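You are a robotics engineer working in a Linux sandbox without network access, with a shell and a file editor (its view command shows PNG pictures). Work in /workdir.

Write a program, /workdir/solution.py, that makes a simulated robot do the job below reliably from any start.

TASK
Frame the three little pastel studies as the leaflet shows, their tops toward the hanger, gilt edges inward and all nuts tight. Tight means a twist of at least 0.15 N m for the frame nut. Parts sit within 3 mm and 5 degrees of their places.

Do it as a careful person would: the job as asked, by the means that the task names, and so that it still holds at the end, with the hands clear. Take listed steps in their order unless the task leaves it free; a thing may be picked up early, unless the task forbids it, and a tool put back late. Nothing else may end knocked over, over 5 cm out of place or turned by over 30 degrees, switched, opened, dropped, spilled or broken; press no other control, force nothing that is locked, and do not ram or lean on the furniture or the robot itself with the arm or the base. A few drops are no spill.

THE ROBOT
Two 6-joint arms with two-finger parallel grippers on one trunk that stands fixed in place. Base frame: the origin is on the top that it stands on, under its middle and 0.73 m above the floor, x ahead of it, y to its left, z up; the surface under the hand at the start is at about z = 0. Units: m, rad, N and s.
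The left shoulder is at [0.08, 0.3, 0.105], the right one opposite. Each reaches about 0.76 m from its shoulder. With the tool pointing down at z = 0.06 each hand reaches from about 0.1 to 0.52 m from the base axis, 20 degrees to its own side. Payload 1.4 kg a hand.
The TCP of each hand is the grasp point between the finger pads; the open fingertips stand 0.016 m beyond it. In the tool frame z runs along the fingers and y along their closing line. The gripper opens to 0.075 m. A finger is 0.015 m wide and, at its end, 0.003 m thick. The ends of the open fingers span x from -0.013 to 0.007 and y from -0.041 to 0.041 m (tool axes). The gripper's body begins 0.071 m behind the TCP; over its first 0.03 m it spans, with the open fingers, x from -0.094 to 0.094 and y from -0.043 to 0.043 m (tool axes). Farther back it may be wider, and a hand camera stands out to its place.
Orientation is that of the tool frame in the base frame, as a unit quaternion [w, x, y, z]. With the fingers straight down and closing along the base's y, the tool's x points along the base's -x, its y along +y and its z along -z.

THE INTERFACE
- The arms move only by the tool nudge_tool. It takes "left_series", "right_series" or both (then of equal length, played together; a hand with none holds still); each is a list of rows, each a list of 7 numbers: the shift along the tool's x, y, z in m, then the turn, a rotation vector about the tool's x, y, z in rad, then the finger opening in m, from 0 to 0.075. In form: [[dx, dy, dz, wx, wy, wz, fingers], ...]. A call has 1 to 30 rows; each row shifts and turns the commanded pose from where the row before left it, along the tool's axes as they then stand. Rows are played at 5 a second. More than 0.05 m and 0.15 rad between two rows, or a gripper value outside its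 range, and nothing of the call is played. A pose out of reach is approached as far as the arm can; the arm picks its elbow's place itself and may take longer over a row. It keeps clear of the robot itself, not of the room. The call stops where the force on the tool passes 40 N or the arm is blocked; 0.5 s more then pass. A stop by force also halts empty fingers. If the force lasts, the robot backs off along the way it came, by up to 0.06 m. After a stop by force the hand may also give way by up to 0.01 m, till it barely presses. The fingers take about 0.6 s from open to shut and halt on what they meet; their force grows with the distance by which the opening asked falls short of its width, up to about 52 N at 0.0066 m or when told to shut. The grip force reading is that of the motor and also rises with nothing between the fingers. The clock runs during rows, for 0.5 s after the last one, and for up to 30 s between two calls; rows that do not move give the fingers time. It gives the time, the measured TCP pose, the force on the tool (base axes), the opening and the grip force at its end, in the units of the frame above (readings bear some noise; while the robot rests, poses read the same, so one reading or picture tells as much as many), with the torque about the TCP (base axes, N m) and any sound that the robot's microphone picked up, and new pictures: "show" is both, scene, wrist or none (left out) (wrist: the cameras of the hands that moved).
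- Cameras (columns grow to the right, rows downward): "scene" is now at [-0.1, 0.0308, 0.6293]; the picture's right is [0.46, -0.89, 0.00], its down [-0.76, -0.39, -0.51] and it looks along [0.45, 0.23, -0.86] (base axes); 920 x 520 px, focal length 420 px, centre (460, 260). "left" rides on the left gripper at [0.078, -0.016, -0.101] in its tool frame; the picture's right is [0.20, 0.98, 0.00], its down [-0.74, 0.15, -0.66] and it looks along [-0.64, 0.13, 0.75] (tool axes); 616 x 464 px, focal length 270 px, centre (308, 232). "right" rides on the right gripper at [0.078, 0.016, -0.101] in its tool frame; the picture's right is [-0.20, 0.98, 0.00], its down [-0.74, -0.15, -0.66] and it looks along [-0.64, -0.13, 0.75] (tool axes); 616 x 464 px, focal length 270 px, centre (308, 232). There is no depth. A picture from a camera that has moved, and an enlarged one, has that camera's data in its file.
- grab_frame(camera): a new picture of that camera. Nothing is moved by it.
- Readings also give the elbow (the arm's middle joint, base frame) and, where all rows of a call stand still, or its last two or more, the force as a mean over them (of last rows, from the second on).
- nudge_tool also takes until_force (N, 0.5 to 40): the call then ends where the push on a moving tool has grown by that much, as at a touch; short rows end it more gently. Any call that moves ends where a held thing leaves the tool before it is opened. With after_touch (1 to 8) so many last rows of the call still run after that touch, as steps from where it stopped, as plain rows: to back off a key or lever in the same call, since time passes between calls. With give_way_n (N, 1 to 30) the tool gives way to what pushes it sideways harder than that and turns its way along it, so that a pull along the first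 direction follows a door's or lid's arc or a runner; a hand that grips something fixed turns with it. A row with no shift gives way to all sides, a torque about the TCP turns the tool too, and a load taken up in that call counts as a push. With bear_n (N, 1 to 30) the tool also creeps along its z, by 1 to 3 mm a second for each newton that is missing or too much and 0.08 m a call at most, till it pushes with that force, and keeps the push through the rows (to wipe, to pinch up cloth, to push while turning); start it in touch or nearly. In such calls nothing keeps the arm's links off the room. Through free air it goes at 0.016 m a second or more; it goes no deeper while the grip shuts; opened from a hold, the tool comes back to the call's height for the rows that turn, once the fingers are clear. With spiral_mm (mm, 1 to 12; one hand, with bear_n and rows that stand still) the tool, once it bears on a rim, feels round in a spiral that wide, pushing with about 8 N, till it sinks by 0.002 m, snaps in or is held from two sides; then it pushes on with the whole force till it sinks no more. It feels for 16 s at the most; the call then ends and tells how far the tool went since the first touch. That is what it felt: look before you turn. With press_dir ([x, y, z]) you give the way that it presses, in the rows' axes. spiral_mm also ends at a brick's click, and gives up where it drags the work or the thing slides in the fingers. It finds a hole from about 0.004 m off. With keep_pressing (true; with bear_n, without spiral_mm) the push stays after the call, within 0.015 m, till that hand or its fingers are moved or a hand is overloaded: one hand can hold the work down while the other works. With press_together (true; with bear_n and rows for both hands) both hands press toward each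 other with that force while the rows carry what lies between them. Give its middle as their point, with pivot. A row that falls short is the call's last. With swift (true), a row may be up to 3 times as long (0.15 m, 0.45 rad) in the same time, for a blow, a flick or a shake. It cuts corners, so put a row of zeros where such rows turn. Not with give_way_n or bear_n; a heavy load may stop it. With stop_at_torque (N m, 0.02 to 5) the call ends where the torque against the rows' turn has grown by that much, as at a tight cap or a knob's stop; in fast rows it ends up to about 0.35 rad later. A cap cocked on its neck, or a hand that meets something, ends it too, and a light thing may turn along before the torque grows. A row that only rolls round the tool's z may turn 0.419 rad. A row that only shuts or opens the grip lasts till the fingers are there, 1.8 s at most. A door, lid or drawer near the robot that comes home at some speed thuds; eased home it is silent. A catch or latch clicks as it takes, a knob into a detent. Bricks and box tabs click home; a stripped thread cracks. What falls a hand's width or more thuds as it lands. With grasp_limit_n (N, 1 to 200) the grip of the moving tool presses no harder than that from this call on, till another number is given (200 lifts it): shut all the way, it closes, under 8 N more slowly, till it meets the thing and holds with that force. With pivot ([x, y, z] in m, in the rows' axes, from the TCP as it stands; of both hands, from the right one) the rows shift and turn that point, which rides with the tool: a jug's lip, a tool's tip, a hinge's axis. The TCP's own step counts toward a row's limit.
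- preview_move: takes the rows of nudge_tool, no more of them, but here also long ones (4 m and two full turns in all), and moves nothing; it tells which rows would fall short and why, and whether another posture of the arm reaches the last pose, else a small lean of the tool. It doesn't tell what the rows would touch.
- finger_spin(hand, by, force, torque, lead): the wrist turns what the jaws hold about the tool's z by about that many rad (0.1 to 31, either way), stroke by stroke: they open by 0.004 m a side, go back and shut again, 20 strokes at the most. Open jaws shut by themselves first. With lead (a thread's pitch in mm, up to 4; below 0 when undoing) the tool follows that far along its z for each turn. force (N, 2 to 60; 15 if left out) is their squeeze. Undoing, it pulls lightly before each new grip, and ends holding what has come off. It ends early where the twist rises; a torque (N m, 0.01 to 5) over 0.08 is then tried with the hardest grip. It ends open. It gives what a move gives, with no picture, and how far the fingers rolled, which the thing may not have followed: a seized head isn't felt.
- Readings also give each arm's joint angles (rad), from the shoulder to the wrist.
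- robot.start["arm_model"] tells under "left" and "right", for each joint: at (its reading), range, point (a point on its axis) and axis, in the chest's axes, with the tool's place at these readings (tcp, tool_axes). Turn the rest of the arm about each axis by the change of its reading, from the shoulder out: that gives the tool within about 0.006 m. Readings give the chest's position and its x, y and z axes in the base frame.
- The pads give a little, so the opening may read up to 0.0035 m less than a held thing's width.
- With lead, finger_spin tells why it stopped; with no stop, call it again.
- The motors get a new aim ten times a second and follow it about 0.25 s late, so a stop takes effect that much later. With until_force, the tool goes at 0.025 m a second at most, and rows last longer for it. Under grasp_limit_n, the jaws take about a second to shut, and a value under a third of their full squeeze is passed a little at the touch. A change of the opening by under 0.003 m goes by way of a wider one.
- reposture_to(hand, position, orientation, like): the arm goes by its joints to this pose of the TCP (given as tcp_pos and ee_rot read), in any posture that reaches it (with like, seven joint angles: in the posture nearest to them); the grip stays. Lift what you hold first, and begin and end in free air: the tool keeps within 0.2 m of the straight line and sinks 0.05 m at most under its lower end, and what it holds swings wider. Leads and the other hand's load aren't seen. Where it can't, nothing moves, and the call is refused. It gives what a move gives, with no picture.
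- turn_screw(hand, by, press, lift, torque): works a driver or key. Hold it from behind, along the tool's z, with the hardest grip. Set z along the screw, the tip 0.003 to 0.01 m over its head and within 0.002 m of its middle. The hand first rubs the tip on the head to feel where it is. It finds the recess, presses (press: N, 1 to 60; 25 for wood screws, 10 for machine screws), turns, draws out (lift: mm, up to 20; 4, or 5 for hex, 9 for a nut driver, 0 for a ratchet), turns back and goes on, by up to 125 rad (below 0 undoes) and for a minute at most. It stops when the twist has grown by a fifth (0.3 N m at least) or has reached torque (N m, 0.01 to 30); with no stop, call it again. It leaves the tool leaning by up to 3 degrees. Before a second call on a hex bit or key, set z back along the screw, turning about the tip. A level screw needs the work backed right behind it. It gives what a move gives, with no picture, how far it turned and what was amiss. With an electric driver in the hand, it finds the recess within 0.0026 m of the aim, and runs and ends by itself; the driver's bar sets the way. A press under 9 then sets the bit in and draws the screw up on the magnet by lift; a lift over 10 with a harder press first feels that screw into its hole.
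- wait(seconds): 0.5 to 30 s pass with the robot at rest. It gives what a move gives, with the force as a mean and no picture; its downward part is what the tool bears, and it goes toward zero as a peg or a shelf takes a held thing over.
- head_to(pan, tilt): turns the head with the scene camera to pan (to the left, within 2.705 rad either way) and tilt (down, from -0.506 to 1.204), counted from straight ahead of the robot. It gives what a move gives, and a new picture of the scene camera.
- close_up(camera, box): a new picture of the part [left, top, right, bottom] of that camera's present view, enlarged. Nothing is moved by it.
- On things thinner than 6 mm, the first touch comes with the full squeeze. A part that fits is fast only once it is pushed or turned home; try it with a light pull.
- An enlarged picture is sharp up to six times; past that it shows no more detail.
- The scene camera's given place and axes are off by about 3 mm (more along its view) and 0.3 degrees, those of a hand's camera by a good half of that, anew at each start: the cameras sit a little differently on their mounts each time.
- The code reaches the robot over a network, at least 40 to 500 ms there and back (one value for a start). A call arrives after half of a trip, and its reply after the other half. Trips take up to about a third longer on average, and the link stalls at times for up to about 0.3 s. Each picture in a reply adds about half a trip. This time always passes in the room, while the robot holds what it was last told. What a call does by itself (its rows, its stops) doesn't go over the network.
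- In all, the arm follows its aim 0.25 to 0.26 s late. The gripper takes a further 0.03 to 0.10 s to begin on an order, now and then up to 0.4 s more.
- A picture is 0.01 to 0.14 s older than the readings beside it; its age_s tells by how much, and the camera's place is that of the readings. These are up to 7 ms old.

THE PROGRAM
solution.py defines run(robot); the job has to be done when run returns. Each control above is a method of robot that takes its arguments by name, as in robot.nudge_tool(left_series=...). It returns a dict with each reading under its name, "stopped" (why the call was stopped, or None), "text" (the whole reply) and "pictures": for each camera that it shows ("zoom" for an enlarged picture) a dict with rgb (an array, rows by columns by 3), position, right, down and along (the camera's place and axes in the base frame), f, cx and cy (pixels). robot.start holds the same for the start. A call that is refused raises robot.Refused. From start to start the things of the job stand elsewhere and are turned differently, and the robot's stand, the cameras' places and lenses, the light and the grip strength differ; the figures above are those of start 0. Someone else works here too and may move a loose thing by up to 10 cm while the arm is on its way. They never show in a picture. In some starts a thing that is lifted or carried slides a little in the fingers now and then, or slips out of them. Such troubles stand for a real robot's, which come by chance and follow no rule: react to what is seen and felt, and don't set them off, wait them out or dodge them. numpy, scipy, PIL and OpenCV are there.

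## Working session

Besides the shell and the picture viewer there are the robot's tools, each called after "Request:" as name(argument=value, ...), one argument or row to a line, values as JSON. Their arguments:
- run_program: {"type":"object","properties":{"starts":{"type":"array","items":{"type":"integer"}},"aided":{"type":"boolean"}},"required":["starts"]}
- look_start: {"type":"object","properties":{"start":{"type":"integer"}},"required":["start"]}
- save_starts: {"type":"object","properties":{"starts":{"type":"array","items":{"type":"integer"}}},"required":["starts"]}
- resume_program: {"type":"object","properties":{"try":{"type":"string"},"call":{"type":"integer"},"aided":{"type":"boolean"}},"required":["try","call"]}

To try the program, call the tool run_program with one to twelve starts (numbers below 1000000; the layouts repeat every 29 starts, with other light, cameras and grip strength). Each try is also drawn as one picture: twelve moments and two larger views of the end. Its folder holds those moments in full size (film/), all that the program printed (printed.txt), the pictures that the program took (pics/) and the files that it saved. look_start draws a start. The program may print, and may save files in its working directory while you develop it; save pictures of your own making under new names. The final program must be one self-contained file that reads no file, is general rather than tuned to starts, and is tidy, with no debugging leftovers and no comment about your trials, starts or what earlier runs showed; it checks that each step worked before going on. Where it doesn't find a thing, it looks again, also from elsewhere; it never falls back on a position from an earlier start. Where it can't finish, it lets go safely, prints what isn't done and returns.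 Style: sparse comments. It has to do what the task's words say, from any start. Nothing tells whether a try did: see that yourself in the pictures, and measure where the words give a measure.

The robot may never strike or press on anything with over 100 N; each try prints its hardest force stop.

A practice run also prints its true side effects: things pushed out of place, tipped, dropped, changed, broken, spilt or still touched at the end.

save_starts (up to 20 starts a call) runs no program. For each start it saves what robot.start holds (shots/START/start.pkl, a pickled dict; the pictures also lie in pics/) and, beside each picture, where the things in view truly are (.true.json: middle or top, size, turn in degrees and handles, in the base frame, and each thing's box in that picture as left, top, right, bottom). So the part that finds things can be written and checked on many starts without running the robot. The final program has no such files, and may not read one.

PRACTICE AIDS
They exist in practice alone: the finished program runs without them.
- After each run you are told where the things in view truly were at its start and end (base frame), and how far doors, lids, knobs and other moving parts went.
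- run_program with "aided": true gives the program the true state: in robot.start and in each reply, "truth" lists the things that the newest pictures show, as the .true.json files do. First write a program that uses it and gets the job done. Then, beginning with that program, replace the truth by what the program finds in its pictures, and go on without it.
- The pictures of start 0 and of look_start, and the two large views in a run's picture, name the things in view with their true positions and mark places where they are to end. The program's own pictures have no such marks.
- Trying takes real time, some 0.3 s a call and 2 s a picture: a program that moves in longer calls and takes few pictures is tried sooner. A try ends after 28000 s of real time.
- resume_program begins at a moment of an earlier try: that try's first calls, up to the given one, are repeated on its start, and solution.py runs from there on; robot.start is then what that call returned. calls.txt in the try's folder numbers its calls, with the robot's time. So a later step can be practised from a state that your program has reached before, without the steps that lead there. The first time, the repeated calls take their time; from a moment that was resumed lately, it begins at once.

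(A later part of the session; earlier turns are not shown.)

```bash
cd /workdir && cat src/g_hand.py src/h_bench.py
```

```text
# ---------------------------------------------------------------- knowing and moving the hand

class Trouble(Exception):
    pass


def gaps(A, B):
    """gap for arrays of poses that differ little."""
    R = B[..., :3, :3] @ np.swapaxes(A[..., :3, :3], -1, -2)
    skew = (R - np.swapaxes(R, -1, -2))[..., [2, 0, 1], [1, 2, 0]] / 2
    return np.concatenate([B[..., :3, 3] - A[..., :3, 3], skew], -1)


class Calibration:
    """Learns where the hand truly is from its camera: joint offsets, a shift, and the camera's seat."""
    SIGMA = np.r_[np.array([1, 1.5, 1.5, 3.5, 3, 3]) * DEG, [20 * MM] * 3, [1.5 * MM] * 3, [0.2 * DEG] * 3]

    def __init__(self, chain, q):
        self.chain, self.x = chain, np.zeros(15)
        self.looks, self.miss = [], np.zeros(6)
        self.learn(q, chain.pose(q), loose(2.5 * MM, 30 * DEG))

    def model(self, x, q):
        M = self.chain.pose(q + x[:6])
        M[..., :3, 3] += x[6:9]
        return M @ frame(turn(x[12:]), x[9:12])

    def slopes(self, q):
        M = self.model(self.x, q)
        return np.stack([gaps(M, self.model(self.x + step, q)) for step in np.eye(15) * 1e-5], -1) / 1e-5

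    def learn(self, q, pose, cov):
        self.looks.append((q, pose, np.linalg.inv(cov + loose(0.6 * MM, 0.15 * DEG))))
        qs, poses, weights = (np.array(column) for column in zip(*self.looks))
        crowd = np.exp(-norm(qs[:, None] - qs) ** 2 / 0.01).sum(1)
        for _ in range(4):
            J, miss = self.slopes(qs), gaps(self.model(self.x, qs), poses)
            surprise = np.einsum('ni,nij,nj->n', miss, weights, miss)
            W = weights / (crowd * np.sqrt(1 + surprise / 12))[:, None, None]
            self.cov = np.linalg.inv(np.einsum('nia,nij,njb->ab', J, W, J, optimize=True) + np.diag(self.SIGMA ** -2))
            self.x = self.x + self.cov @ (np.einsum('nia,nij,nj->a', J, W, miss, optimize=True) - self.x / self.SIGMA ** 2)
        self.miss = gap(self.model(self.x, q), pose)

    def near_miss(self, q):
        """What the model missed at the last look, as far as it still holds at q."""
        return self.miss * np.exp(-norm(q - self.looks[-1][0]) ** 2 / 0.5)

    def pose(self, q):
        return moved(self.model(self.x, q), self.near_miss(q))

    def doubt(self, q):
        J = self.slopes(q)
        return 2 * J @ self.cov @ J.T + loose(1.5 * MM, 0.4 * DEG)

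    def solve(self, M):
        M = M @ inv(frame(turn(self.x[12:]), self.x[9:12]))
        M[..., :3, 3] -= self.x[6:9]
        q, stretch = self.chain.joints(M)
        return q - self.x[:6], np.minimum(stretch, self.chain.stretch(q - self.x[:6]))

    def joints(self, M):
        return self.solve(moved(M, -self.near_miss(self.solve(M)[0])))[0]

    def ease(self, M):
        """For poses M: 1 well within reach, 0 at its limit, below 0 beyond."""
        q, stretch = self.solve(M)
        room = np.minimum(self.chain.room(q), self.chain.room(q + self.x[:6]))
        return np.minimum(np.minimum((room - 2.5 * DEG) / (12 * DEG), (stretch - 4 * MM) / (25 * MM)), 1)


class Hand:
    """The left arm. Its poses are true ones; q are joint angles as the motors read them."""

    def __init__(self, robot):
        self.robot, self.chain = robot, Chain(robot.start)
        self.note(robot.start)
        self.rebase()
        self.body, self.opening = Body(None, self.command, 'hand'), 75 * MM
        self.calibration = Calibration(self.chain, self.q)
        self.lens = inv(self.body.pose) @ camera_pose(robot.start['pictures']['left'])

    @property
    def pose(self):
        return self.body.pose

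    def note(self, reply):
        read = self.chain.pose(np.array(reply['left_joint angles'])[JOINTS])
        read[:3, 3] = reply['left_tcp_pos']
        self.q = self.chain.joints(read)[0]
        self.width, self.force = reply['left_grip_width'], np.array(reply['left_force'])
        self.torque = np.array(reply['left_ft_torque'])

    def update(self, reply):
        self.note(reply)
        self.body.pose = self.calibration.pose(self.q)
        return reply

    def play(self, path, opening=None, step=35 * MM, still=0, **options):
        """Commands the joint angles of path one after the other; returns why it stopped, if it did."""
        if opening is not None:
            self.opening = float(np.clip(opening, 0, 75 * MM))
        aims = [self.aim]
        for q, step in zip(path, np.broadcast_to(step, len(path))):
            q = self.chain.within(q)
            line = self.chain.pose(np.linspace(aims[-1], q, 9))
            d = gaps(line[:-1], line[1:])
            count = int(8 * max(norm(d[:, :3]).max() / step, norm(d[:, 3:]).max() / min(0.125, 5 * step))) + 1
            aims += list(np.linspace(aims[-1], q, count + 1)[1:])
        aims += aims[-1:] * still
        for k in range(1, len(aims), 30):
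            rows = []
            for self.aim in aims[k:k + 30]:
                M = inv(self.command) @ self.chain.pose(self.aim)
                row = np.r_[M[:3, 3], turn_of(M[:3, :3]), self.opening].round(4)
                self.command = self.command @ frame(turn(row[3:6]), row[:3])
                rows.append(row.tolist())
            reply = self.update(self.robot.nudge_tool(left_series=rows, **options))
            if reply['stopped'] or 'out of reach' in reply['text']:
                self.rebase()
                return reply['stopped'] or 'out of reach'

    def rebase(self):
        self.aim, self.command, self.trim = self.q, self.chain.pose(self.q), np.zeros(6)

    def must(self, path, opening=None, **options):
        stop = self.play(path, opening, **options)
        if stop:
            raise Trouble(f'the arm stopped: {stop}')

    def go(self, poses, opening=None, **options):
        self.must([self.calibration.joints(M) + self.trim for M in poses], opening, **options)

    def grip(self, opening, **options):
        self.must([], opening, still=1, **options)

    def settle(self, goal, marks, tolerance, rise=0.0, calls=9):
        """Sinks by rise onto goal in short steps, trimming the aim till the points marks (in the hand) are there."""
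        for k in range(calls):
            left = max(rise - (k + 1) * 2 * MM, 0)
            q = self.calibration.joints(raised(goal, left))
            self.must([q + self.trim], step=10 * MM)
            self.trim = np.clip(self.trim + 0.6 * (q - self.q), -3 * DEG, 3 * DEG)
            miss = carry(self.pose, marks) - carry(goal, marks)
            if not left and norm(miss[:, :2]).max() < tolerance and np.abs(miss[:, 2]).max() < tolerance + 1 * MM:
                break
        return norm(miss[:, :2]).max()

    def lumps(self):
        """What of the arm may stand in a camera's way."""
        centres = self.chain.points(self.q + self.calibration.x[:6])
        ball = np.vstack([np.eye(3), -np.eye(3), unit(np.array(list(itertools.product(both(1), repeat=3)), float))])
        links = [Solid(np.vstack([a + ra * ball, b + rb * ball])) for a, b, ra, rb in
                 zip(centres, centres[1:], (0.05, 0.065, 0.05), (0.065, 0.05, 0.05))]
        return [(self.body, fingers(self.width) + [PALM, LENS, STRUT, WRIST], 6 * MM), (Body(None, np.eye(4)), links, 0.01)]
# ---------------------------------------------------------------- keeping track of the table

KIT = [(BACK, '')] + [(shape, '') for shape in (LONG_SPACER, LONG_MOULDING, SHORT_MOULDING, SHORT_SPACER) for _ in range(2)]
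KIT += [(STUDY, name) for name in PAINTINGS] + [(GLAZING, '')] + [(NUT, '')] * 4
HEAD_VIEWS = [(0.25, 0.85), (0.1, 0.75), (0.45, 0.95)]
WHITE_SPOTS = np.array([[x, y, BOARD] for x in (-108, -37, 37, 108) for y in range(-50, 51, 10)]) * MM


class Bench:
    """Where everything is, as the head's and the hand's camera tell."""

    def __init__(self, robot):
        self.robot, self.hand = robot, Hand(robot)
        self.parts = [Body(shape, None, name) for shape, name in KIT]
        self.back, self.leaflet, self.rest = self.parts[0], Body(LEAFLET, None), Body(REST, None)
        self.head = self.wide = self.white = self.held = self.area = None

    def known(self, without=()):
        return [b for b in self.parts + [self.leaflet, self.rest] if b.local is not None and b not in without]

    def relief(self, *without):
        return Relief([b for b in self.known() if not any(b.rides(w) for w in without if w)], self.hand.chain.foot)

    def turn_head(self, pan, tilt):
        picture = self.robot.head_to(pan=pan, tilt=tilt)['pictures']['scene']
        self.head = Body(None, camera_pose(picture), 'head')
        self.wide = View(picture, self.head)

    def zoom(self, X, margin=12 * MM):
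        """An enlarged picture of the points X by the head's camera."""
        uv = self.wide.project(np.vstack([X + margin * d for d in np.vstack([np.eye(3), -np.eye(3)])]))
        size = np.array(self.wide.rgb.shape[1::-1])
        half = size / 2 * np.clip((np.ptp(uv, axis=0) / size).max(), 1 / 6, 1)
        centre = np.clip((uv.min(0) + uv.max(0)) / 2, half, size - half)
        reply = self.robot.close_up(camera='scene', box=[int(v) for v in np.r_[centre - half, centre + half]])
        return View(reply['pictures']['zoom'], self.head, blockers=self.hand.lumps())

    def wrist_view(self, picture=None):
        picture = picture or self.robot.grab_frame(camera='left')['pictures']['left']
        hand = self.hand
        return View(picture, hand.body, hand.lens, [(hand.body, fingers(hand.width) + [PALM], 2 * MM)])

    def tiles(self):
        (near, far), sides = TABLE
        cuts = np.linspace(near + 0.04, far - 0.02, 4)
        return [self.zoom(np.array([[x, y * 0.85, 0.02] for x in ends for y in sides])) for ends in zip(cuts, cuts[1:])]

    def find(self, views, wanted):
        """Searches the whole table for the bodies wanted; returns those that it doesn't find."""
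        for b in wanted:
            b.parent = b.local = None
        overhead = Overhead(views, [b for b in [self.leaflet] if b.local is not None])
        for (shape, name), group in itertools.groupby(wanted, lambda b: (b.shape, b.name)):
            group = list(group)
            if shape is STUDY and self.white is None:
                continue
            height = MAT + REST.size[2] * (shape is GLAZING)
            for trial in search(overhead, group[0], self.known([self.rest]), [height], self.white, 6 + 2 * len(group)):
                if group and all(overlap(trial, b) < 0.3 for b in self.known([self.rest])):
                    group.pop(0).pose = trial.pose
            if shape is BACK and not group:
                self.white = colour_at(views, carry(self.back.pose, WHITE_SPOTS), [])
        return [b for b in wanted if b.local is None]

    def first_survey(self):
        start_q, start_view = self.hand.q, self.wrist_view(self.robot.start['pictures']['left'])
        self.hand.play([np.r_[-1.0, start_q[1:]]])
        for pan, tilt in HEAD_VIEWS:
            self.turn_head(pan, tilt)
            views = self.tiles()
            missing = self.find([self.wide], [self.leaflet]) + self.find(views, self.parts)
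            if not missing:
                break
        else:
            raise Trouble('not found: ' + ', '.join(b.name for b in missing))
        for b in self.parts:
            b.local[2, 3] = MAT + REST.size[2] * (b.shape is GLAZING)
        priors = {b: lying(6 * MM, 2 * DEG) for b in self.parts}
        fit(views, self.parts, self.known(), {self.head: loose(4 * MM, 0.35 * DEG), **priors}, 5 * MM)
        fit([self.wide], [self.leaflet], [self.leaflet], {self.leaflet: lying(6 * MM, 1 * DEG)}, 12 * MM, 200)
        self.rest.pose = raised(next(b for b in self.parts if b.shape is GLAZING).pose, -REST.size[2])
        corners = np.vstack([carry(b.pose, b.shape.corners) for b in self.parts])[:, :2]
        self.area = corners.min(0) - 10 * MM, corners.max(0) + 10 * MM
        q, self.hand.q = self.hand.q, start_q
        self.look(views=[start_view])
        self.hand.q = q
        self.hand.body.pose = self.hand.calibration.pose(q)

    def look(self, free=None, views=None):
        """Fits the hand, and the bodies in free {body: covariance}, to a picture by the hand's camera."""
        hand, free = self.hand, free or {}
        views = views or [self.wrist_view()]
        parts = [b for b in self.known() if b in self.parts]
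        doubt = hand.calibration.doubt(hand.q)
        hand.body.pose = hand.calibration.pose(hand.q)
        reach = np.clip(3 * np.sqrt(doubt[:3, :3].trace() / 3 + doubt[3:, 3:].trace() * 0.003), 6 * MM, 35 * MM)
        cov = fit(views, parts, self.known(), {hand.body: doubt, **free}, reach, int(reach / MM) ** 2 * 5)
        still = [b for b in parts if not b.rides(hand.body)]
        seen = sum(b.seen for b in still)
        support = sum(b.support * b.seen for b in still) / max(seen, 1e-6)
        if support > 0.65 and seen > 25:
            hand.calibration.learn(hand.q, hand.pose, cov[:6, :6])
        hand.body.pose = hand.calibration.pose(hand.q)
        return support, cov

    def study(self, body, doubt):
        """Fits body to pictures by both cameras."""
        return self.look({body: doubt}, [self.wrist_view(), self.zoom(carry(body.pose, body.shape.corners))])
```

```bash
cd /workdir && cat src/i_plan.py
```

```text
# ---------------------------------------------------------------- where parts go and how to hold them

DOWN = np.diag([-1.0, 1.0, -1.0])
FINGER_END = np.array([[6, 0, 17], [-3, 0, 17], [-14, 0, 2]]) * MM
PAD = np.array([0, 0, 10 * MM])
BACK_OFF = frame(None, [0, 0, -32 * MM])
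BITE, SHEET_TILT, SHEET_HEIGHT = 8 * MM, 4 * DEG, 16 * MM


class Slot:
    """A place on the back. entry is the height over it at which the part first meets its guide."""

    def __init__(self, stage, shape, x, y, z, yaw, entry, name=''):
        self.stage, self.shape, self.name, self.entry = stage, shape, name or shape.name, entry * MM
        turns = (0, 180) if shape in (LONG_SPACER, SHORT_SPACER, GLAZING) else (0,)
        self.poses = np.array([flat(x * MM, y * MM, z * MM, (yaw + t) * DEG) for t in turns])
        self.part = None


def make_slots():
    slots = [Slot(0, STUDY, x, 0, BOARD - POCKET_DEPTH, 0, POCKET_DEPTH, name) for name, x in POCKETS.items()]
    slots += [Slot(1, LONG_SPACER, 0, y, BOARD, 0, STUD_TOP - BOARD) for y in both(68)]
    slots += [Slot(2, SHORT_SPACER, x, 0, BOARD, 90, PIN_TOP - BOARD) for x in both(125)]
    slots += [Slot(3, GLAZING, 0, 0, 30, 0, STUD_TOP - 30)]
    slots += [Slot(4, LONG_MOULDING, 0, y, 33, 180 * (y > 0), STUD_TOP - 33) for y in both(68)]
    slots += [Slot(5, SHORT_MOULDING, x, 0, 33, np.sign(x) * 90, STUD_TOP - 40) for x in both(125)]
    return slots + [Slot(6, NUT, x, y, 47, 0, STUD_TOP - 47) for x, y in STUDS]


def girth(shape):
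    return shape.size[{STUDY: 0, GLAZING: 2}.get(shape, 1)]


def marks_of(shape):
    """The points of a part that have to meet their places."""
    return shape.holes if len(shape.holes) else shape.corners[shape.corners[:, 2] == 0]


def straddle(shape, yaw, along, pitch, roll=0.0):
    """The hand across a part, with the lower finger's end just over the part's underside."""
    R = spin(0, roll) @ spin(1, pitch) @ DOWN
    lowest = (FINGER_END @ R.T)[:, 2].min() - abs(np.sin(roll)) * girth(shape) / 2
    p = np.array([along, 0, 0]) - R @ PAD
    p[2] = (4.5 * MM if shape in (STUDY, NUT) else 3 * MM) - lowest - abs(roll) * 15 * MM
    return flat(0, 0, 0, yaw) @ frame(R, p)


def pinch(yaw, along, slant, flip, tilt):
    """The hand on a long edge of the glazing, tilted about that edge."""
    edge = np.array([along, GLAZING.size[1] / 2, GLAZING.size[2] / 2])
    z, y = np.array([np.sin(slant), -np.cos(slant), 0]), UP * flip
    return flat(0, 0, 0, yaw) @ swung(frame(np.c_[np.cross(y, z), y, z], edge + BITE * z), [tilt, 0, 0], edge)


class Grips:
    """Hand poses in a part's frame, as it is taken and as it is then held, and what speaks against each."""

    def __init__(self, taken, held, costs):
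        self.taken, self.held, self.costs = np.array(taken), np.array(held), np.array(costs)

    def __getitem__(self, some):
        return Grips(self.taken[some], self.held[some], self.costs[some])


@functools.lru_cache(None)
def grips(shape, dragging=False):
    if shape is GLAZING:
        options = np.array(list(itertools.product((0, 180), range(-60, 61, 30), range(-40, 41, 10), both(1), range(15, 36, 5))))
        poses = [[pinch(yaw * DEG, along * MM, slant * DEG, flip, t * DEG) for t in (tilt, 0)]
                 for yaw, along, slant, flip, tilt in options]
        return Grips(*zip(*poses), np.square(options / [1, 40, 50, 1, 30])[:, [1, 2, 4]].sum(1))
    if shape is STUDY:
        options = [(yaw, 0, pitch, roll) for yaw in (90, 270) for pitch in (-10, 0, 10) for roll in range(-12, 13, 3)]
    elif shape is NUT:
        options = [(yaw, 0, pitch, 0) for yaw in range(0, 360, 15) for pitch in (range(-45, 46, 5) if dragging else [0])]
    else:
        reach = shape.size[0] / MM / 2 - (10 if shape in (LONG_SPACER, SHORT_SPACER) else 37)
        reach = reach if dragging else min(reach, 40)
        options = [(yaw, along, pitch, 0) for yaw in (0, 180) for along in np.linspace(-reach, reach, 11 if dragging else 7)
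                   for pitch in range(-45, 46, 5)]
    poses = np.array([straddle(shape, yaw * DEG, along * MM, pitch * DEG, roll * DEG) for yaw, along, pitch, roll in options])
    costs = [(along / (150 if dragging else 40)) ** 2 + (pitch / 25) ** 2 + abs(roll) / 8 for _, along, pitch, roll in options]
    X = spread_over(poses, skin([PALM, LENS, STRUT], 8 * MM))
    return Grips(poses, poses, costs)[np.min([solid.distance(X) for solid in shape.solids], 0).min(1) > 5 * MM]


def releases(slot):
    """The poses on the back in which a part may be let go, and what speaks against each."""
    if slot.shape is STUDY:
        angles = np.array([s * a for a in range(4, 33, 4) for s in both(1)])
        corners = [np.array([-np.sign(a), 1, 0]) * STUDY.size / 2 for a in angles]
        tips = [swung(np.eye(4), [-2.5 * DEG, -a * DEG, 0], corner) for a, corner in zip(angles, corners)]
        return slot.poses[0] @ tips, (np.abs(angles) - 4) / 20
    if slot.shape is GLAZING:
        return raised(slot.poses, SHEET_HEIGHT), np.zeros(2)
    return slot.poses, np.zeros(len(slot.poses))


def tilted(held):
    """How the glazing leans as it goes on the studs: the far edge lower."""
    lean = np.zeros(held.shape) + np.eye(4)
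    lean[..., :3, :3] = spin(0, SHEET_TILT * np.sign(held[..., 1, 3]))
    return lean


class Planner:
    def __init__(self, bench):
        self.bench, self.hand = bench, bench.hand
        self.rng = np.random.default_rng(1)

    def strain(self, *poses):
        """0 where the hand reaches all the poses with ease, infinite where it misses one."""
        ease = np.min([self.hand.calibration.ease(M) for M in poses], 0)
        return np.where(ease > 0, 2 * (1 - ease) ** 2, np.inf)

    def fits(self, relief, poses, opening):
        tips, rest = relief.hand(poses, opening)
        return (tips > -0.5 * MM) & (rest > 3 * MM)

    def opening_for(self, relief, pose, shape):
        """The widest sensible opening with which the hand gets to pose, or None."""
        for spare in (18 * MM, 12 * MM, 7 * MM):
            opening = min(girth(shape) + spare, 75 * MM)
            if self.fits(relief, np.array([pose, pose @ BACK_OFF]), opening).all():
                return opening

    def takeable(self, part, dragging=False):
        """The grips that the arm reaches and has room for."""
        options = grips(part.shape, dragging)
        picks = part.pose @ options.taken
        options = Grips(options.taken, options.held, options.costs + self.strain(picks, picks @ BACK_OFF))
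        options = options[np.isfinite(options.costs)]
        if not len(options.costs):
            return options
        relief, picks = self.bench.relief(part), part.pose @ options.taken
        opening = girth(part.shape) + (12 if part.shape is GLAZING else 7) * MM
        return options[self.fits(relief, picks, opening) & self.fits(relief, picks @ BACK_OFF, opening)]

    def placings(self, slot, options, backs):
        """For each pose of the back, each release and each grip: the hand's pose and its cost."""
        places, costs = releases(slot)
        held = tilted(options.held) @ options.held if slot.shape is GLAZING else options.held
        hands = backs[:, None, None] @ (places[:, None] @ held)
        rise = slot.entry + 12 * MM - SHEET_HEIGHT * (slot.shape is GLAZING)
        return hands, self.strain(hands, raised(hands, rise)) + options.costs + costs[:, None]

    def placing(self, slot, part):
        """The best way to bring part to slot: cost, grip and the release on the back; or None."""
        options = self.takeable(part)
        if not len(options.costs):
            return None
        hands, costs = (v[0] for v in self.placings(slot, options, self.bench.back.pose[None]))
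        order = np.argsort(costs, axis=None)[:min(60, np.isfinite(costs).sum())]
        relief = self.bench.relief(part) if len(order) else None
        for r, g in zip(*np.unravel_index(order, costs.shape)):
            if self.fits(relief, hands[r, g], girth(part.shape) + 6 * MM):
                return costs[r, g], options[g], releases(slot)[0][r]

    def slide_for(self, load, handles, worth, check=None):
        """How to slide load to where worth(poses) is higher: the part to hold, the grip and the end pose; or None."""
        relief, start = self.bench.relief(load), load.pose
        sole = np.unique((part_skin(load.shape) * [1, 1, 0] / (4 * MM)).round(), axis=0) * 4 * MM + 3 * MM * UP
        steps = self.rng.uniform(-1, 1, (6000, 3)) * [0.35, 0.2, 2.0] * self.rng.uniform(0, 1, (6000, 3)) ** 1.5
        ends = np.array([moved(start, [x, y, 0, 0, 0, a * (load.shape is not NUT)]) for x, y, a in steps])
        low, high = self.bench.area
        corners = spread_over(ends, load.shape.corners)[..., :2]
        ends = ends[((corners > low) & (corners < high)).all((1, 2))]
        ends = ends[relief.above(spread_over(ends, sole)) > 0][:700]
        effort = np.array([norm(gap(start, M) * [1, 1, 0, 0, 0, load.shape.size[0] / 2]) for M in ends])
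        gains = worth(ends) - worth(start[None])[0] - effort
        choices = [(part, self.takeable(part, True)) for part in handles]
        best, tried = (0, None), 0
        for k in np.argsort(-gains):
            if gains[k] <= best[0] or tried > 25:
                break
            way = between(start, ends[k], 6 * MM)
            if relief.above(spread_over(way, sole), False).min() < 0:
                continue
            cost, part, grip = min((self.handle_for(load, part, options, way, relief) for part, options in choices),
                                   key=lambda r: r[0])
            if gains[k] - 0.05 * cost > best[0]:
                tried += 1
                gain = gains[k] - 0.05 * cost - (check(ends[k]) if check else 0)
                best = max(best, (gain, (part, grip, ends[k])), key=lambda r: r[0])
        return best[1]

    def handle_for(self, load, part, options, way, relief):
        """The best grip on part to lead load along way; one that has to twist little is better."""
        hands = way[::-4, None] @ (inv(load.pose) @ part.pose @ options.held)
        d, spread = gap(load.pose, way[-1]), norm(load.shape.size[:2]) / 3.6
        arms = hands[..., :3, 3] - way[::-4, None, :3, 3]
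        twist = (spread ** 2 * d[5] - np.cross(arms, d[:3])[..., 2]) / np.hypot(norm(d[:3]), spread * d[5])
        costs = options.costs + self.strain(hands).max(0) + (np.abs(twist).max(0) / 0.06) ** 2
        for g in np.argsort(costs)[:min(12, np.isfinite(costs).sum())]:
            if self.fits(relief, hands[:, g], girth(part.shape) + 7 * MM).all():
                return costs[g], part, options[g]
        return np.inf, None, None

    def fetching(self, part, slots):
        """A slide that brings part to where it can be taken up for one of the slots."""
        options = grips(part.shape)
        costs = np.min([self.placings(slot, options, self.bench.back.pose[None])[1][0].min(0) for slot in slots], 0)
        options = Grips(options.taken, options.held, costs) if np.isfinite(costs).any() else options
        options = options[np.argsort(options.costs)[:40]]

        def worth(poses):
            picks = poses[:, None] @ options.taken
            cost = (self.strain(picks, picks @ BACK_OFF) + options.costs).min(1)
            far = norm(poses[:, :2, 3] - self.hand.chain.foot[:2])
            return np.where(np.isfinite(cost), 3 - 0.2 * np.minimum(cost, 8), -3 * np.abs(far - 0.35))

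        return self.slide_for(part, [part], worth)

    def shifting(self, slots, loose, handles):
        """A slide of the back after which as many of the slots as may be can be filled, in their order."""
        bench, start = self.bench, self.bench.back.pose
        parts = {slot: [p for p in loose if p.name == slot.name] for slot in slots}
        options = {part: self.takeable(part) for part in loose}

        def tally(cost_of):
            worth, alive = 0, True
            for _, group in itertools.groupby(slots, lambda slot: slot.stage):
                costs = np.array([cost_of(slot) for slot in group])
                worth = worth + (alive * np.isfinite(costs) * (1 - 0.08 * np.minimum(costs, 8))).sum(0)
                alive = alive & np.isfinite(costs).all(0)
                if not np.any(alive):
                    break
            return worth

        def worth(backs):
            def cost_of(slot):
                some = max((options[p] for p in parts[slot]), key=lambda o: len(o.costs))
                some = some if len(some.costs) else grips(slot.shape)
                return self.placings(slot, some[np.argsort(some.costs)[:100]], backs)[1].min((1, 2))
            return tally(cost_of)

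        def shortfall(back):
            bench.back.pose = back
            exact = tally(lambda slot: min([np.inf] + [way[0] for p in parts[slot] for way in [self.placing(slot, p)] if way]))
            bench.back.pose = start
            return max(worth(back[None])[0] - exact, 0)

        return self.slide_for(bench.back, handles, worth, shortfall)

    def lifted(self, q, height):
        """The angles nearest to q that have the hand at least that high."""
        calibration, chain = self.hand.calibration, self.hand.chain
        M = calibration.model(calibration.x, q)
        M[2, 3] = max(M[2, 3], height)
        for _ in range(6):
            q, stretch = calibration.solve(M)
            M[:2, 3] -= unit(M[:2, 3] - chain.foot[:2]) * max(8 * MM - stretch, 0)
        return np.clip(q, chain.low + 2 * DEG, chain.high - 2 * DEG)

    def headroom(self, relief, a, b, opening, load, wide):
        """The least clearance of hand and load between the angles a and b."""
        calibration = self.hand.calibration
        poses = calibration.model(calibration.x, np.linspace(a, b, int(norm(b - a) / 0.035) + 2))
        tips, rest = hand_skin(int(round(opening / MM)))
        near = tips if load is None else np.vstack([tips, carry(load.local, part_skin(load.shape))])
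        return min(relief.above(spread_over(poses, near), wide).min(), relief.above(spread_over(poses, rest)).min())

    def route(self, goal, opening):
        """Joint angles that lead over everything to the angles goal, as low as is safe."""
        load, start = self.bench.held, self.hand.q
        relief, best = self.bench.relief(load), (-np.inf, None)
        middle = self.hand.calibration.solve(frame(DOWN, self.hand.chain.foot + [0.28, -0.03, 0]))[0]
        middle[5] = (start[5] + goal[5]) / 2
        for detour in ([], [middle]):
            for height in np.arange(0.04, 0.2, 0.012):
                path = [start] + [self.lifted(q, height) for q in [start] + detour + [goal]] + [goal]
                ends = min(self.headroom(relief, a, b, opening, load, False) for a, b in (path[:2], path[-2:]))
                room = min(self.headroom(relief, a, b, opening, load, True) for a, b in zip(path[1:-2], path[2:-1]))
                room = min(room - 10 * MM, ends + 1 * MM)
                if room > 0:
                    return path[1:]
                best = max(best, (room, path[1:]), key=lambda r: r[0])
        if best[0] < -12 * MM:
            raise Trouble('no free way')
        return best[1]
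```

```bash
cd /workdir && cat src/j_job.py dev/dbg.py dev/lib.py dev/off.py dev/mont.py dev/ana.py dev/fake.py dev/t_plan.py
```

```text
# ---------------------------------------------------------------- the job

class Job:
    def __init__(self, robot):
        self.bench = Bench(robot)
        self.hand, self.plan, self.slots = self.bench.hand, Planner(self.bench), make_slots()

    def travel(self, goal, opening=None):
        hand = self.hand
        hand.trim = np.zeros(6)
        wide = hand.width if self.bench.held else max(hand.width, opening or 0)
        path = self.plan.route(hand.calibration.joints(goal), wide)
        steps = [15 * MM] + [(22 if self.bench.held else 35) * MM] * (len(path) - 2) + [10 * MM]
        hand.must(path, opening, step=steps, still=3)

    def warm_up(self):
        """A few looks from safely high up, to learn the arm's errors."""
        hand = self.hand
        for yaw, pitch, reach in ((0, 0, 0.3), (-80, 0, 0.27), (0, 25, 0.45), (80, 0, 0.35)):
            spot = np.r_[hand.chain.foot[:2] + reach * np.array([0.97, -0.24]), 0.125]
            q = hand.calibration.joints(frame(spin(2, yaw * DEG) @ spin(1, -pitch * DEG) @ DOWN, spot))
            hand.must([q], still=3)
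            self.bench.look()

    def reach_for(self, part, grip, load):
        """Brings the open fingers round part, which rides on load or is it."""
        bench, hand = self.bench, self.hand
        opening = self.plan.opening_for(bench.relief(part), part.pose @ grip.taken, part.shape)
        if not opening:
            raise Trouble(f'no room for the fingers at the {part.name}')
        self.travel(part.pose @ grip.taken @ BACK_OFF, opening)
        bench.study(load, lying(2 * MM, 1 * DEG))
        if part.support < 0.55:
            raise Trouble(f'the {part.name} is not where it was')
        goal = part.pose @ grip.taken
        hand.go(between(hand.pose, raised(goal, 4 * MM)), step=10 * MM)
        hand.settle(goal, PAD[None], 1.2 * MM, 4 * MM, 5)
        log('around', part.name, fd(gap(goal, hand.pose)))

    def take(self, part, grip, load=None):
        """Shuts the fingers on part; load is what then comes along."""
        bench, hand, load = self.bench, self.hand, load or part
        self.reach_for(part, grip, load)
        hand.grip(0)
        log('grip', part.name, hand.width, fd(gap(part.pose @ grip.held, hand.pose)))
        if abs(hand.width - girth(part.shape) + 1 * MM) > 4 * MM:
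            raise Trouble(f'missed the {part.name}')
        if part is load:
            bench.study(part, lying(1.5 * MM, 1 * DEG, 0.2 * MM, 0.1 * DEG))
        load.attach(hand.body)
        bench.held = load

    def let_go(self, part, spare=7 * MM):
        """Opens the fingers and draws them out."""
        bench, hand = self.bench, self.hand
        if bench.held:
            bench.held.attach(None)
            bench.held = None
        hand.grip(girth(part.shape) + spare)
        hand.go(between(hand.pose, hand.pose @ BACK_OFF), step=12 * MM)

    def slide(self, load, part, grip, end):
        """Holds part and leads load over the mat to end."""
        bench, hand = self.bench, self.hand
        self.take(part, grip, load)
        load.attach(None)
        hold = inv(part.pose) @ hand.pose
        for _ in range(8):
            load.pose = flat(*load.pose[:2, 3], MAT, yaw_of(load.pose))
            left = gap(load.pose, end)
            way = norm(left[:2]) + abs(left[5]) * load.shape.size[0] / 2
            log('sliding', load.name, fmt(load.pose), 'left', fd(left), hand.force, hand.torque, hand.width)
            if way < (5 if load is bench.back else 12) * MM:
                break
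            leg = moved(load.pose, left * min(1, (0.05 if load is bench.back else 0.15) / way))
            before, aims = hand.pose, [M @ inv(load.pose) @ hand.pose for M in between(load.pose, leg)]
            hand.go([raised(M, (part.pose @ hold)[2, 3] - M[2, 3]) for M in aims], step=8 * MM)
            load.pose = hand.pose @ inv(before) @ load.pose
            load.pose = flat(*load.pose[:2, 3], MAT, yaw_of(load.pose))
            bench.study(load, lying(3 * MM, 3 * DEG))
            if load.support < 0.55 or abs(hand.width - girth(part.shape)) > 5 * MM:
                raise Trouble(f'the {load.name} did not follow')
        self.let_go(part)
        bench.study(load, lying(2 * MM, 1.5 * DEG))

    def inspect(self, slot, doubt=1.0):
        """Measures the held part against the back with both cameras."""
        bench, part = self.bench, self.bench.held
        spots = np.vstack([carry(part.pose, part.shape.corners), carry(bench.back.pose @ slot.poses[0], part.shape.corners)])
        views = [bench.wrist_view(), bench.zoom(spots)]
        for scale in (doubt, 12):
            before = part.local
            support, cov = bench.look({bench.back: lying(0.7 * MM * scale, 0.3 * DEG * scale),
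                                       part: loose(0.4 * MM * scale, 0.3 * DEG * scale)}, views)
            if part.support > 0.65 and support > 0.65:
                return
            part.local = before
        raise Trouble(f'lost sight of the {part.name} in the hand')

    def hand_for(self, pose):
        return pose @ inv(self.bench.held.local)

    def bring_over(self, slot, place, height, tolerance):
        """Brings the held part to that height over the pose place, which is given in the back's frame."""
        bench, hand, part = self.bench, self.hand, self.bench.held
        over = lambda h: self.hand_for(raised(bench.back.pose @ place, height + h))
        self.travel(over(8 * MM))
        for attempt in range(4):
            self.inspect(slot, 1.5 if attempt == 0 else 0.6)
            marks = carry(part.local, marks_of(part.shape))
            miss = carry(hand.pose, marks) - carry(over(0), marks)
            log('over', slot.name, (miss * 1000).round(1).tolist())
            if attempt and norm(miss[:, :2]).max() < 2 * tolerance and np.abs(miss[:, 2]).max() < 2 * MM:
                return
            hand.settle(over(0), marks, tolerance, 0 if attempt else 6 * MM)

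    def seat_study(self, slot, place):
        bench, hand, part = self.bench, self.hand, self.bench.held
        inward = np.sign(place[:3, 2] * [1, 1, 0])
        start = moved(place, -2 * MM * inward)
        self.bring_over(slot, start, slot.entry + 3 * MM, 0.7 * MM)
        at = lambda M, h: self.hand_for(raised(bench.back.pose @ M, h))
        hand.go([at(start, -1.5 * MM)], step=2 * MM)
        log('down', fd(gap(bench.back.pose @ place, part.pose)), hand.force)
        for push in (2.0, 3.5, 5.0):
            hand.go([at(moved(place, push * MM * inward), -1.5 * MM)], step=1.5 * MM)
            reached = (inv(bench.back.pose) @ part.pose)[:3, 3] - place[:3, 3]
            log('slid', fd(gap(bench.back.pose @ place, part.pose)), hand.force)
            if (reached * inward)[:2].min() > 0.3 * MM:
                break

    def thread(self, slot, place):
        bench, hand, part = self.bench, self.hand, self.bench.held
        self.bring_over(slot, place, slot.entry + 3 * MM, 0.5 * MM)
        at = lambda h: self.hand_for(raised(bench.back.pose @ place, h))
        for h in (1, -1, -3, -5, -7, -9):
            hand.go([at(slot.entry + h * MM)], step=2.5 * MM)
            log('entering', h, ((carry(part.pose, marks_of(part.shape)) - carry(raised(bench.back.pose @ place, slot.entry), marks_of(part.shape))) * 1000).round(1).tolist(), hand.force)
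        self.inspect(slot)
        log('entered', ((carry(part.pose, marks_of(part.shape)) - carry(raised(bench.back.pose @ place, slot.entry), marks_of(part.shape))) * 1000).round(1).tolist(), hand.force)
        truth(part.name, 'back')
        if part.pose[2, 3] > MAT + place[2, 3] + slot.entry - 4 * MM:
            raise Trouble('not entered')
        hand.go(between(hand.pose, at(-2 * MM)), step=5 * MM)
        log('down', fd(gap(at(0), hand.pose)), hand.force)

    def place(self, slot, part, grip, place):
        bench, hand = self.bench, self.hand
        self.take(part, grip)
        hand.go([raised(hand.pose, 12 * MM)], step=8 * MM)
        (self.seat_study if part.shape is STUDY else self.thread)(slot, place)
        self.let_go(part)
        nominal = min(slot.poses, key=lambda M: norm(gap(M, place)))
        part.parent, part.local = bench.back, nominal
        spots = carry(bench.back.pose, BACK.corners)
        bench.look({bench.back: lying(2 * MM, 1 * DEG), part: loose(1.5 * MM, 2 * DEG)}, [bench.wrist_view(), bench.zoom(spots)])
        miss = carry(part.local, marks_of(part.shape)) - carry(nominal, marks_of(part.shape))
        log('SEATED?', slot.name, fd(gap(nominal, part.local)), (miss * 1000).round(1).tolist(), part.support)
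        if part.support > 0.6 and miss[:, 2].max() < 1.6 * MM and norm(miss[:, :2]).max() < 2.2 * MM:
            slot.part, part.local = part, flat(*part.local[:2, 3], nominal[2, 3], yaw_of(part.local))

    def next_step(self):
        """Fills one of the slots that are due, or else makes that possible."""
        bench, plan = self.bench, self.plan
        slots = [slot for slot in self.slots if not slot.part]
        due = [slot for slot in slots if slot.stage == slots[0].stage]
        spare = [p for p in bench.parts[1:] if all(slot.part is not p for slot in self.slots)]
        ways = [(way, slot, part) for slot in due for part in spare if part.name == slot.name
                for way in [plan.placing(slot, part)] if way]
        best = min(ways, key=lambda w: w[0][0], default=None)
        if not best or best[0][0] > 3:
            for part in spare:
                mine = [slot for slot in due if slot.name == part.name]
                if mine and part.shape is not GLAZING and plan.takeable(part).costs.min(initial=np.inf) > 2.5:
                    way = plan.fetching(part, mine)
                    if way:
                        log('PLAN fetch', part.name, fmt(part.pose), fmt(way[2]), fmt(way[1].taken))
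                        return self.slide(part, *way)
        if best:
            (cost, grip, place), slot, part = best
            log('PLAN place', slot.name, cost, fmt(grip.taken), fmt(place))
            return self.place(slot, part, grip, place)
        handles = [slot.part for slot in self.slots if slot.part and slot.shape in (LONG_SPACER, LONG_MOULDING, SHORT_MOULDING)]
        way = plan.shifting(slots, spare, handles)
        if not way:
            raise Trouble(f'no way to bring the {due[0].name} to its place')
        log('PLAN shift', fmt(bench.back.pose), fmt(way[2]), way[0].name, fmt(way[0].local), fmt(way[1].taken))
        self.slide(bench.back, *way)
"""dev hooks: logging, overlays, checkpoints"""
import lib
from lib import *
import os, copyreg
LOG=open('log.txt','w')
def log(*a): print(*a,file=LOG,flush=True)
lib.log=log
class Spy:
    def __init__(s,robot): s.r=robot; s.start=robot.start; s.Refused=robot.Refused; s.n=0; s.truth=robot.start.get('truth'); s.last=None; s.pics=0
    def __getattr__(s,name):
        def call(**kw):
            r=getattr(s.r,name)(**kw); s.n+=1; s.last=r; s.pics+=len(r.get('pictures') or {})
            if r.get('truth'): s.truth=r['truth']
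            extra=[l for l in r['text'].split('\n') if l.strip() and not l.startswith(('left_','right_','clock','chest','head','left joints','right joints'))]
            if name not in('grab_frame','close_up') and (r['stopped'] or extra): log('   #%d'%s.n,name,'stopped=',r['stopped'],' / '.join(extra)[:400])
            return r
        return call
SPY=[None]
_fit=lib.fit
def fit2(views,fitted,bodies,priors,reach,tries=0):
    before={b:b.local.copy() for b in priors}
    cov=_fit(views,fitted,bodies,priors,reach,tries)
    if sys._getframe(1).f_code.co_name=='search': return cov
    n=SPY[0].n
    log(' fit#%d %s reach %.0f'%(n,sys._getframe(1).f_code.co_name,reach*1e3),' '.join('%s:%.2f/%d'%(b.name[:1]+b.name.split()[-1][:3],b.support,b.seen) for b in fitted if b.seen>8))
    if len(priors)<6:
        for k,b in enumerate(priors):
            log('     ',b.name,'moved',fd(gap(b.pose@inv(b.local)@before[b],b.pose)),'sd',fd(np.sqrt(np.diag(cov))[6*k:6*k+6]),fmt(b.pose))
    for k,v in enumerate(views):
        Image.fromarray(draw(v,fitted,bodies,1.5 if v.rgb.shape[1]<700 else 1)).save('f%03d_%d.jpg'%(n,k),quality=88)
    return cov
import sys
lib.fit=fit2
SHAPES={s.name:s for s in (BACK,STUDY,GLAZING,NUT,LEAFLET,REST,LONG_SPACER,SHORT_SPACER,LONG_MOULDING,SHORT_MOULDING)}
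class P(pickle.Pickler):
    def persistent_id(s,o):
        if isinstance(o,Shape): return o.name
        if isinstance(o,Spy): return 'robot'
def checkpoint(job,tag):
    P(open('ck_%03d.pkl'%SPY[0].n,'wb')).dump(job); log('CHECKPOINT',SPY[0].n,tag,'t=%.0f'%(SPY[0].last or {}).get('clock',0),'pics',SPY[0].pics)
def restore(path,robot):
    class U(pickle.Unpickler):
        def persistent_load(s,i): return robot if i=='robot' else SHAPES[i]
    robot.n=int(path.split('ck_')[1][:-4])
    return U(open(path,'rb')).load()
def begin(robot):
    SPY[0]=Spy(robot); return SPY[0]
def truth(*names):
    log('  truth',[(t['name'][-12:],t['centre'],t['yaw'],t['tilt']) for t in SPY[0].truth or [] if any(n in t['name'] for n in names)])
lib.truth=truth
MOVES=open('moves.txt','w')
_play=Hand.play
def play2(self,path,opening=None,**kw):
    a0,q0=self.aim,self.q
    r=_play(self,path,opening,**kw)
    prev=path[-2] if len(path)>1 else a0
    print(json.dumps(dict(n=SPY[0].n,a0=list(a0),q0=list(q0),prev=list(prev),a=list(self.aim),q=list(self.q),f=list(self.force),t=list(self.torque),w=self.width,step=kw.get('step',0.035),by=sys._getframe(2).f_code.co_name+'/'+sys._getframe(3).f_code.co_name)),file=MOVES,flush=True)
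    return r
Hand.play=play2
import traceback
def steps(job,n,until=None):
    for k in range(n):
        open_=[s for s in job.slots if not s.part]
        if not open_ or until is not None and open_[0].stage>until: break
        try: job.next_step()
        except Trouble as t:
            log('TROUBLE',t); log(traceback.format_exc()[-600:]); checkpoint(job,'trouble'); return
        checkpoint(job,'step')
def measure(job,tag):
    b=job.bench; h=b.hand; cal=h.calibration
    pic=b.robot.grab_frame(camera='left')['pictures']['left']; v=b.wrist_view(pic)
    q0=h.chain.joints(camera_pose(pic)@inv(h.lens))[0]
    h.body.pose=cal.pose(q0); J=cal.slopes(q0)[:,:6]; D=loose(2*MM,0.5*DEG)+J@np.diag(np.array([.5,2,2,3,1,1])*DEG)**2@J.T
    ps=[p for p in b.parts if not p.rides(h.body)]
    fit([v],ps,b.known(),{h.body:D},35*MM,6000)
    q=cal.solve(h.pose)[0]
    sup=sum(p.support*p.seen for p in ps)/sum(p.seen for p in ps)
    log('M',tag,'q',(q0/DEG).round(1),'true-read',((q-q0)/DEG).round(2),fd(gap(cal.pose(q0),h.pose)),'sup %.2f'%sup,'F',h.force,h.torque); h.body.pose=cal.pose(h.q)
def resume(robot,*paths):
    q=np.array(robot.start['left_joint angles'])[JOINTS]
    for p in paths:
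        job=restore('/workdir/runs/%s/ck_%03d.pkl'%p,robot)
        if norm(job.hand.q-q)<0.004: log('resumed',p); return job
    raise Exception('no checkpoint')
def mm(v): return (np.asarray(v)*1000).round(1).tolist()
lib.mm=mm
import glob, json, pickle, time
for _f in sorted(glob.glob('/workdir/src/[a-z]_*.py')):
    exec(compile(open(_f).read(),_f,'exec'))
from PIL import Image
np.set_printoptions(precision=4,suppress=True,linewidth=200)
def save(a,n='/tmp/m.png'): Image.fromarray(np.clip(a,0,255).astype(np.uint8)).save(n)
def load(path):
    p=json.load(open(path.replace('.png','')+'.json')); p={k:(np.array(v) if isinstance(v,list) else v) for k,v in p.items()}
    p['rgb']=np.array(Image.open(path.replace('.png','')+'.png').convert('RGB')); return p
def draw(view,fitted,bodies,k=1,gamma=0.8):
    im=cv2.resize((255*(view.rgb/255.)**gamma).astype(np.uint8),None,fx=k,fy=k,interpolation=cv2.INTER_CUBIC)
    for b in fitted:
        e=edge_evidence(view,b,bodies,2*MM)
        if not e: continue
        uv=view.project(e['X']); ok=((e['strength']*np.exp(-0.5*(e['at']/1.3)**2)).max(1))>0.2
        for (u,v),o in zip(uv,ok): cv2.circle(im,(int(((u+.5)*k-.5)*16),int(((v+.5)*k-.5)*16)),14,(0,255,0) if o else (255,0,0),-1,cv2.LINE_AA,4)
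    return im
SH={'frame back':BACK,'long spacer':LONG_SPACER,'short spacer':SHORT_SPACER,'long moulding':LONG_MOULDING,'short moulding':SHORT_MOULDING,'glazing sheet':GLAZING,'frame nut':NUT}
def truth_bodies(things):
    out=[]
    for t in things:
        s=SH.get(t['name'],STUDY if 'study' in t['name'] else None)
        if s is None: continue
        yaw=t['yaw']*DEG+(np.pi if s in (BACK,STUDY) else 0)
        M=flat(t['centre'][0],t['centre'][1],t['foot_top_z'][0],yaw)
        if s is BACK: M=M@frame(None,[0,0.0115,0])
        out.append(Body(s,M,t['name']))
    return out
def qpose(r,h='left'):
    q=r[h+'_ee_rot']; return frame(Rotation.from_quat([q[1],q[2],q[3],q[0]]).as_matrix(),r[h+'_tcp_pos'])
def fmt(M): return '[%.1f %.1f %.1f | yaw %.2f lean %.2f]'%(*(M[:3,3]*1000),yaw_of(M)/DEG,lean_of(M)/DEG)
def fd(d): return '[%s | %s]'%(' '.join('%.1f'%(x*1000) for x in d[:3]),' '.join('%.2f'%(x/DEG) for x in d[3:]))
from lib import *
import lib
lib.log=print
SHAPES={s.name:s for s in (BACK,STUDY,GLAZING,NUT,LEAFLET,REST,LONG_SPACER,SHORT_SPACER,LONG_MOULDING,SHORT_MOULDING)}
def restore(path):
    class U(pickle.Unpickler):
        def persistent_load(s,i): return None if i=='robot' else SHAPES[i]
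    return U(open(path,'rb')).load()
import sys,glob
from PIL import Image, ImageDraw
def mont(files,out,cols=2,w=616):
    ims=[Image.open(f).convert('RGB') for f in files]
    ims=[i.resize((w,int(i.height*w/i.width)),Image.LANCZOS) if i.width!=w else i for i in ims]
    h=max(i.height for i in ims); rows=(len(ims)+cols-1)//cols
    M=Image.new('RGB',(w*cols,h*rows))
    for k,(i,f) in enumerate(zip(ims,files)):
        ImageDraw.Draw(i).text((3,3),f.split('/')[-1],fill=(255,0,255)); M.paste(i,(k%cols*w,k//cols*h))
    M.save(out)
if __name__=='__main__':
    run=glob.glob('/workdir/runs/%s_*'%sys.argv[1])[0] if '_' not in sys.argv[1] else '/workdir/runs/'+sys.argv[1]
    cols=int(sys.argv[2]); w=int(sys.argv[3])
    fs=[]
    for n in sys.argv[4:]:
        fs+=sorted(glob.glob(run+'/pics/%s*.png'%n)) or sorted(glob.glob(run+'/%s*'%n))
    mont(fs,'/tmp/m.png',cols,w)
from lib import *
import sys
run=sys.argv[1]; lo,hi=int(sys.argv[2]),int(sys.argv[3])
st=pickle.load(open('/workdir/shots/0/start.pkl','rb')); ch=Chain(st)
for l in open(f'/workdir/runs/{run}/moves.txt'):
    m=json.loads(l)
    if lo<=m['n']<=hi:
        a0,q0,a,q=(np.array(m[k]) for k in('a0','q0','a','q'))
        f=lambda v:' '.join('%6.2f'%x for x in v)
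        print(m['n'],'%-18s'%m['by'][:18],'da',f((a-a0)/DEG),'| dq',f((q-q0)/DEG),'| err',f((q-a)/DEG),'| xyz',f(gap(ch.pose(a),ch.pose(q))[:3]*1e3),'| F',f(m['f']))
"""offline: planning from a saved start"""
from lib import *
import lib
lib.log=print
def offline(s=0,x=None):
    class R: start=pickle.load(open(f'/workdir/shots/{s}/start.pkl','rb'))
    job=Job(R); b=job.bench
    t=json.load(open(f'/workdir/shots/{s}/pics/000_scene.true.json'))['things']; B=truth_bodies(t)
    back=B[0].pose
    B.append(Body(NUT,back@flat(-0.235,0.162,0)))
    for p in b.parts:
        o=next(o for o in B if o.shape is p.shape and (p.shape is not STUDY or p.name in o.name)); B.remove(o); p.pose=o.pose
    b.leaflet.pose=back@flat(-0.056,-0.157,0); b.rest.pose=raised(b.parts[12].pose,-0.026)
    m=np.vstack([carry(p.pose,p.shape.corners) for p in b.parts])[:,:2]; b.area=m.min(0)-0.01,m.max(0)+0.01
    if x is not None: b.hand.calibration.x[:len(x)]=x
    return job
from fake import *
import sys
job=offline(int(sys.argv[1]), eval(sys.argv[2]) if len(sys.argv)>2 else None); b=job.bench; plan=job.plan
for it in range(30):
    t0=time.time()
    slots=[s for s in job.slots if not s.part]
    if not slots: break
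    loose=[p for p in b.parts[1:] if not any(s.part is p for s in job.slots)]
    now=[s for s in slots if s.stage==slots[0].stage]
    ways=[(w,s,p) for s in now for p in loose if p.name==s.name for w in [plan.placing(s,p)] if w]
    if ways:
        (c,g,pl),s,p=min(ways,key=lambda r:r[0][0])
        p.pose=b.back.pose@min(s.poses,key=lambda M:norm(gap(M,pl))); p.attach(b.back); s.part=p
        print('place',s.name,fmt(s.poses[0]),'cost %.2f'%c,'grip',fmt(g.taken),'%.1fs'%(time.time()-t0)); continue
    far=[p for p in loose if p.name in [s.name for s in now] and not len(plan.takeable(p).costs)]
    w=None
    for p in far:
        w=plan.fetching(p,[s for s in now if s.name==p.name])
        if w: load=p; break
    if not w:
        handles=[s.part for s in job.slots if s.part and s.shape in (LONG_SPACER,LONG_MOULDING,SHORT_MOULDING)]
        w=plan.shifting(slots,loose,handles); load=b.back
    if not w: print('stuck',[s.name for s in now]); break
    print('slide',load.name,fmt(load.pose),'->',fmt(w[2]),'by',w[0].name,fmt(w[0].local),fmt(w[1].taken),'%.1fs'%(time.time()-t0))
    load.pose=w[2]
```

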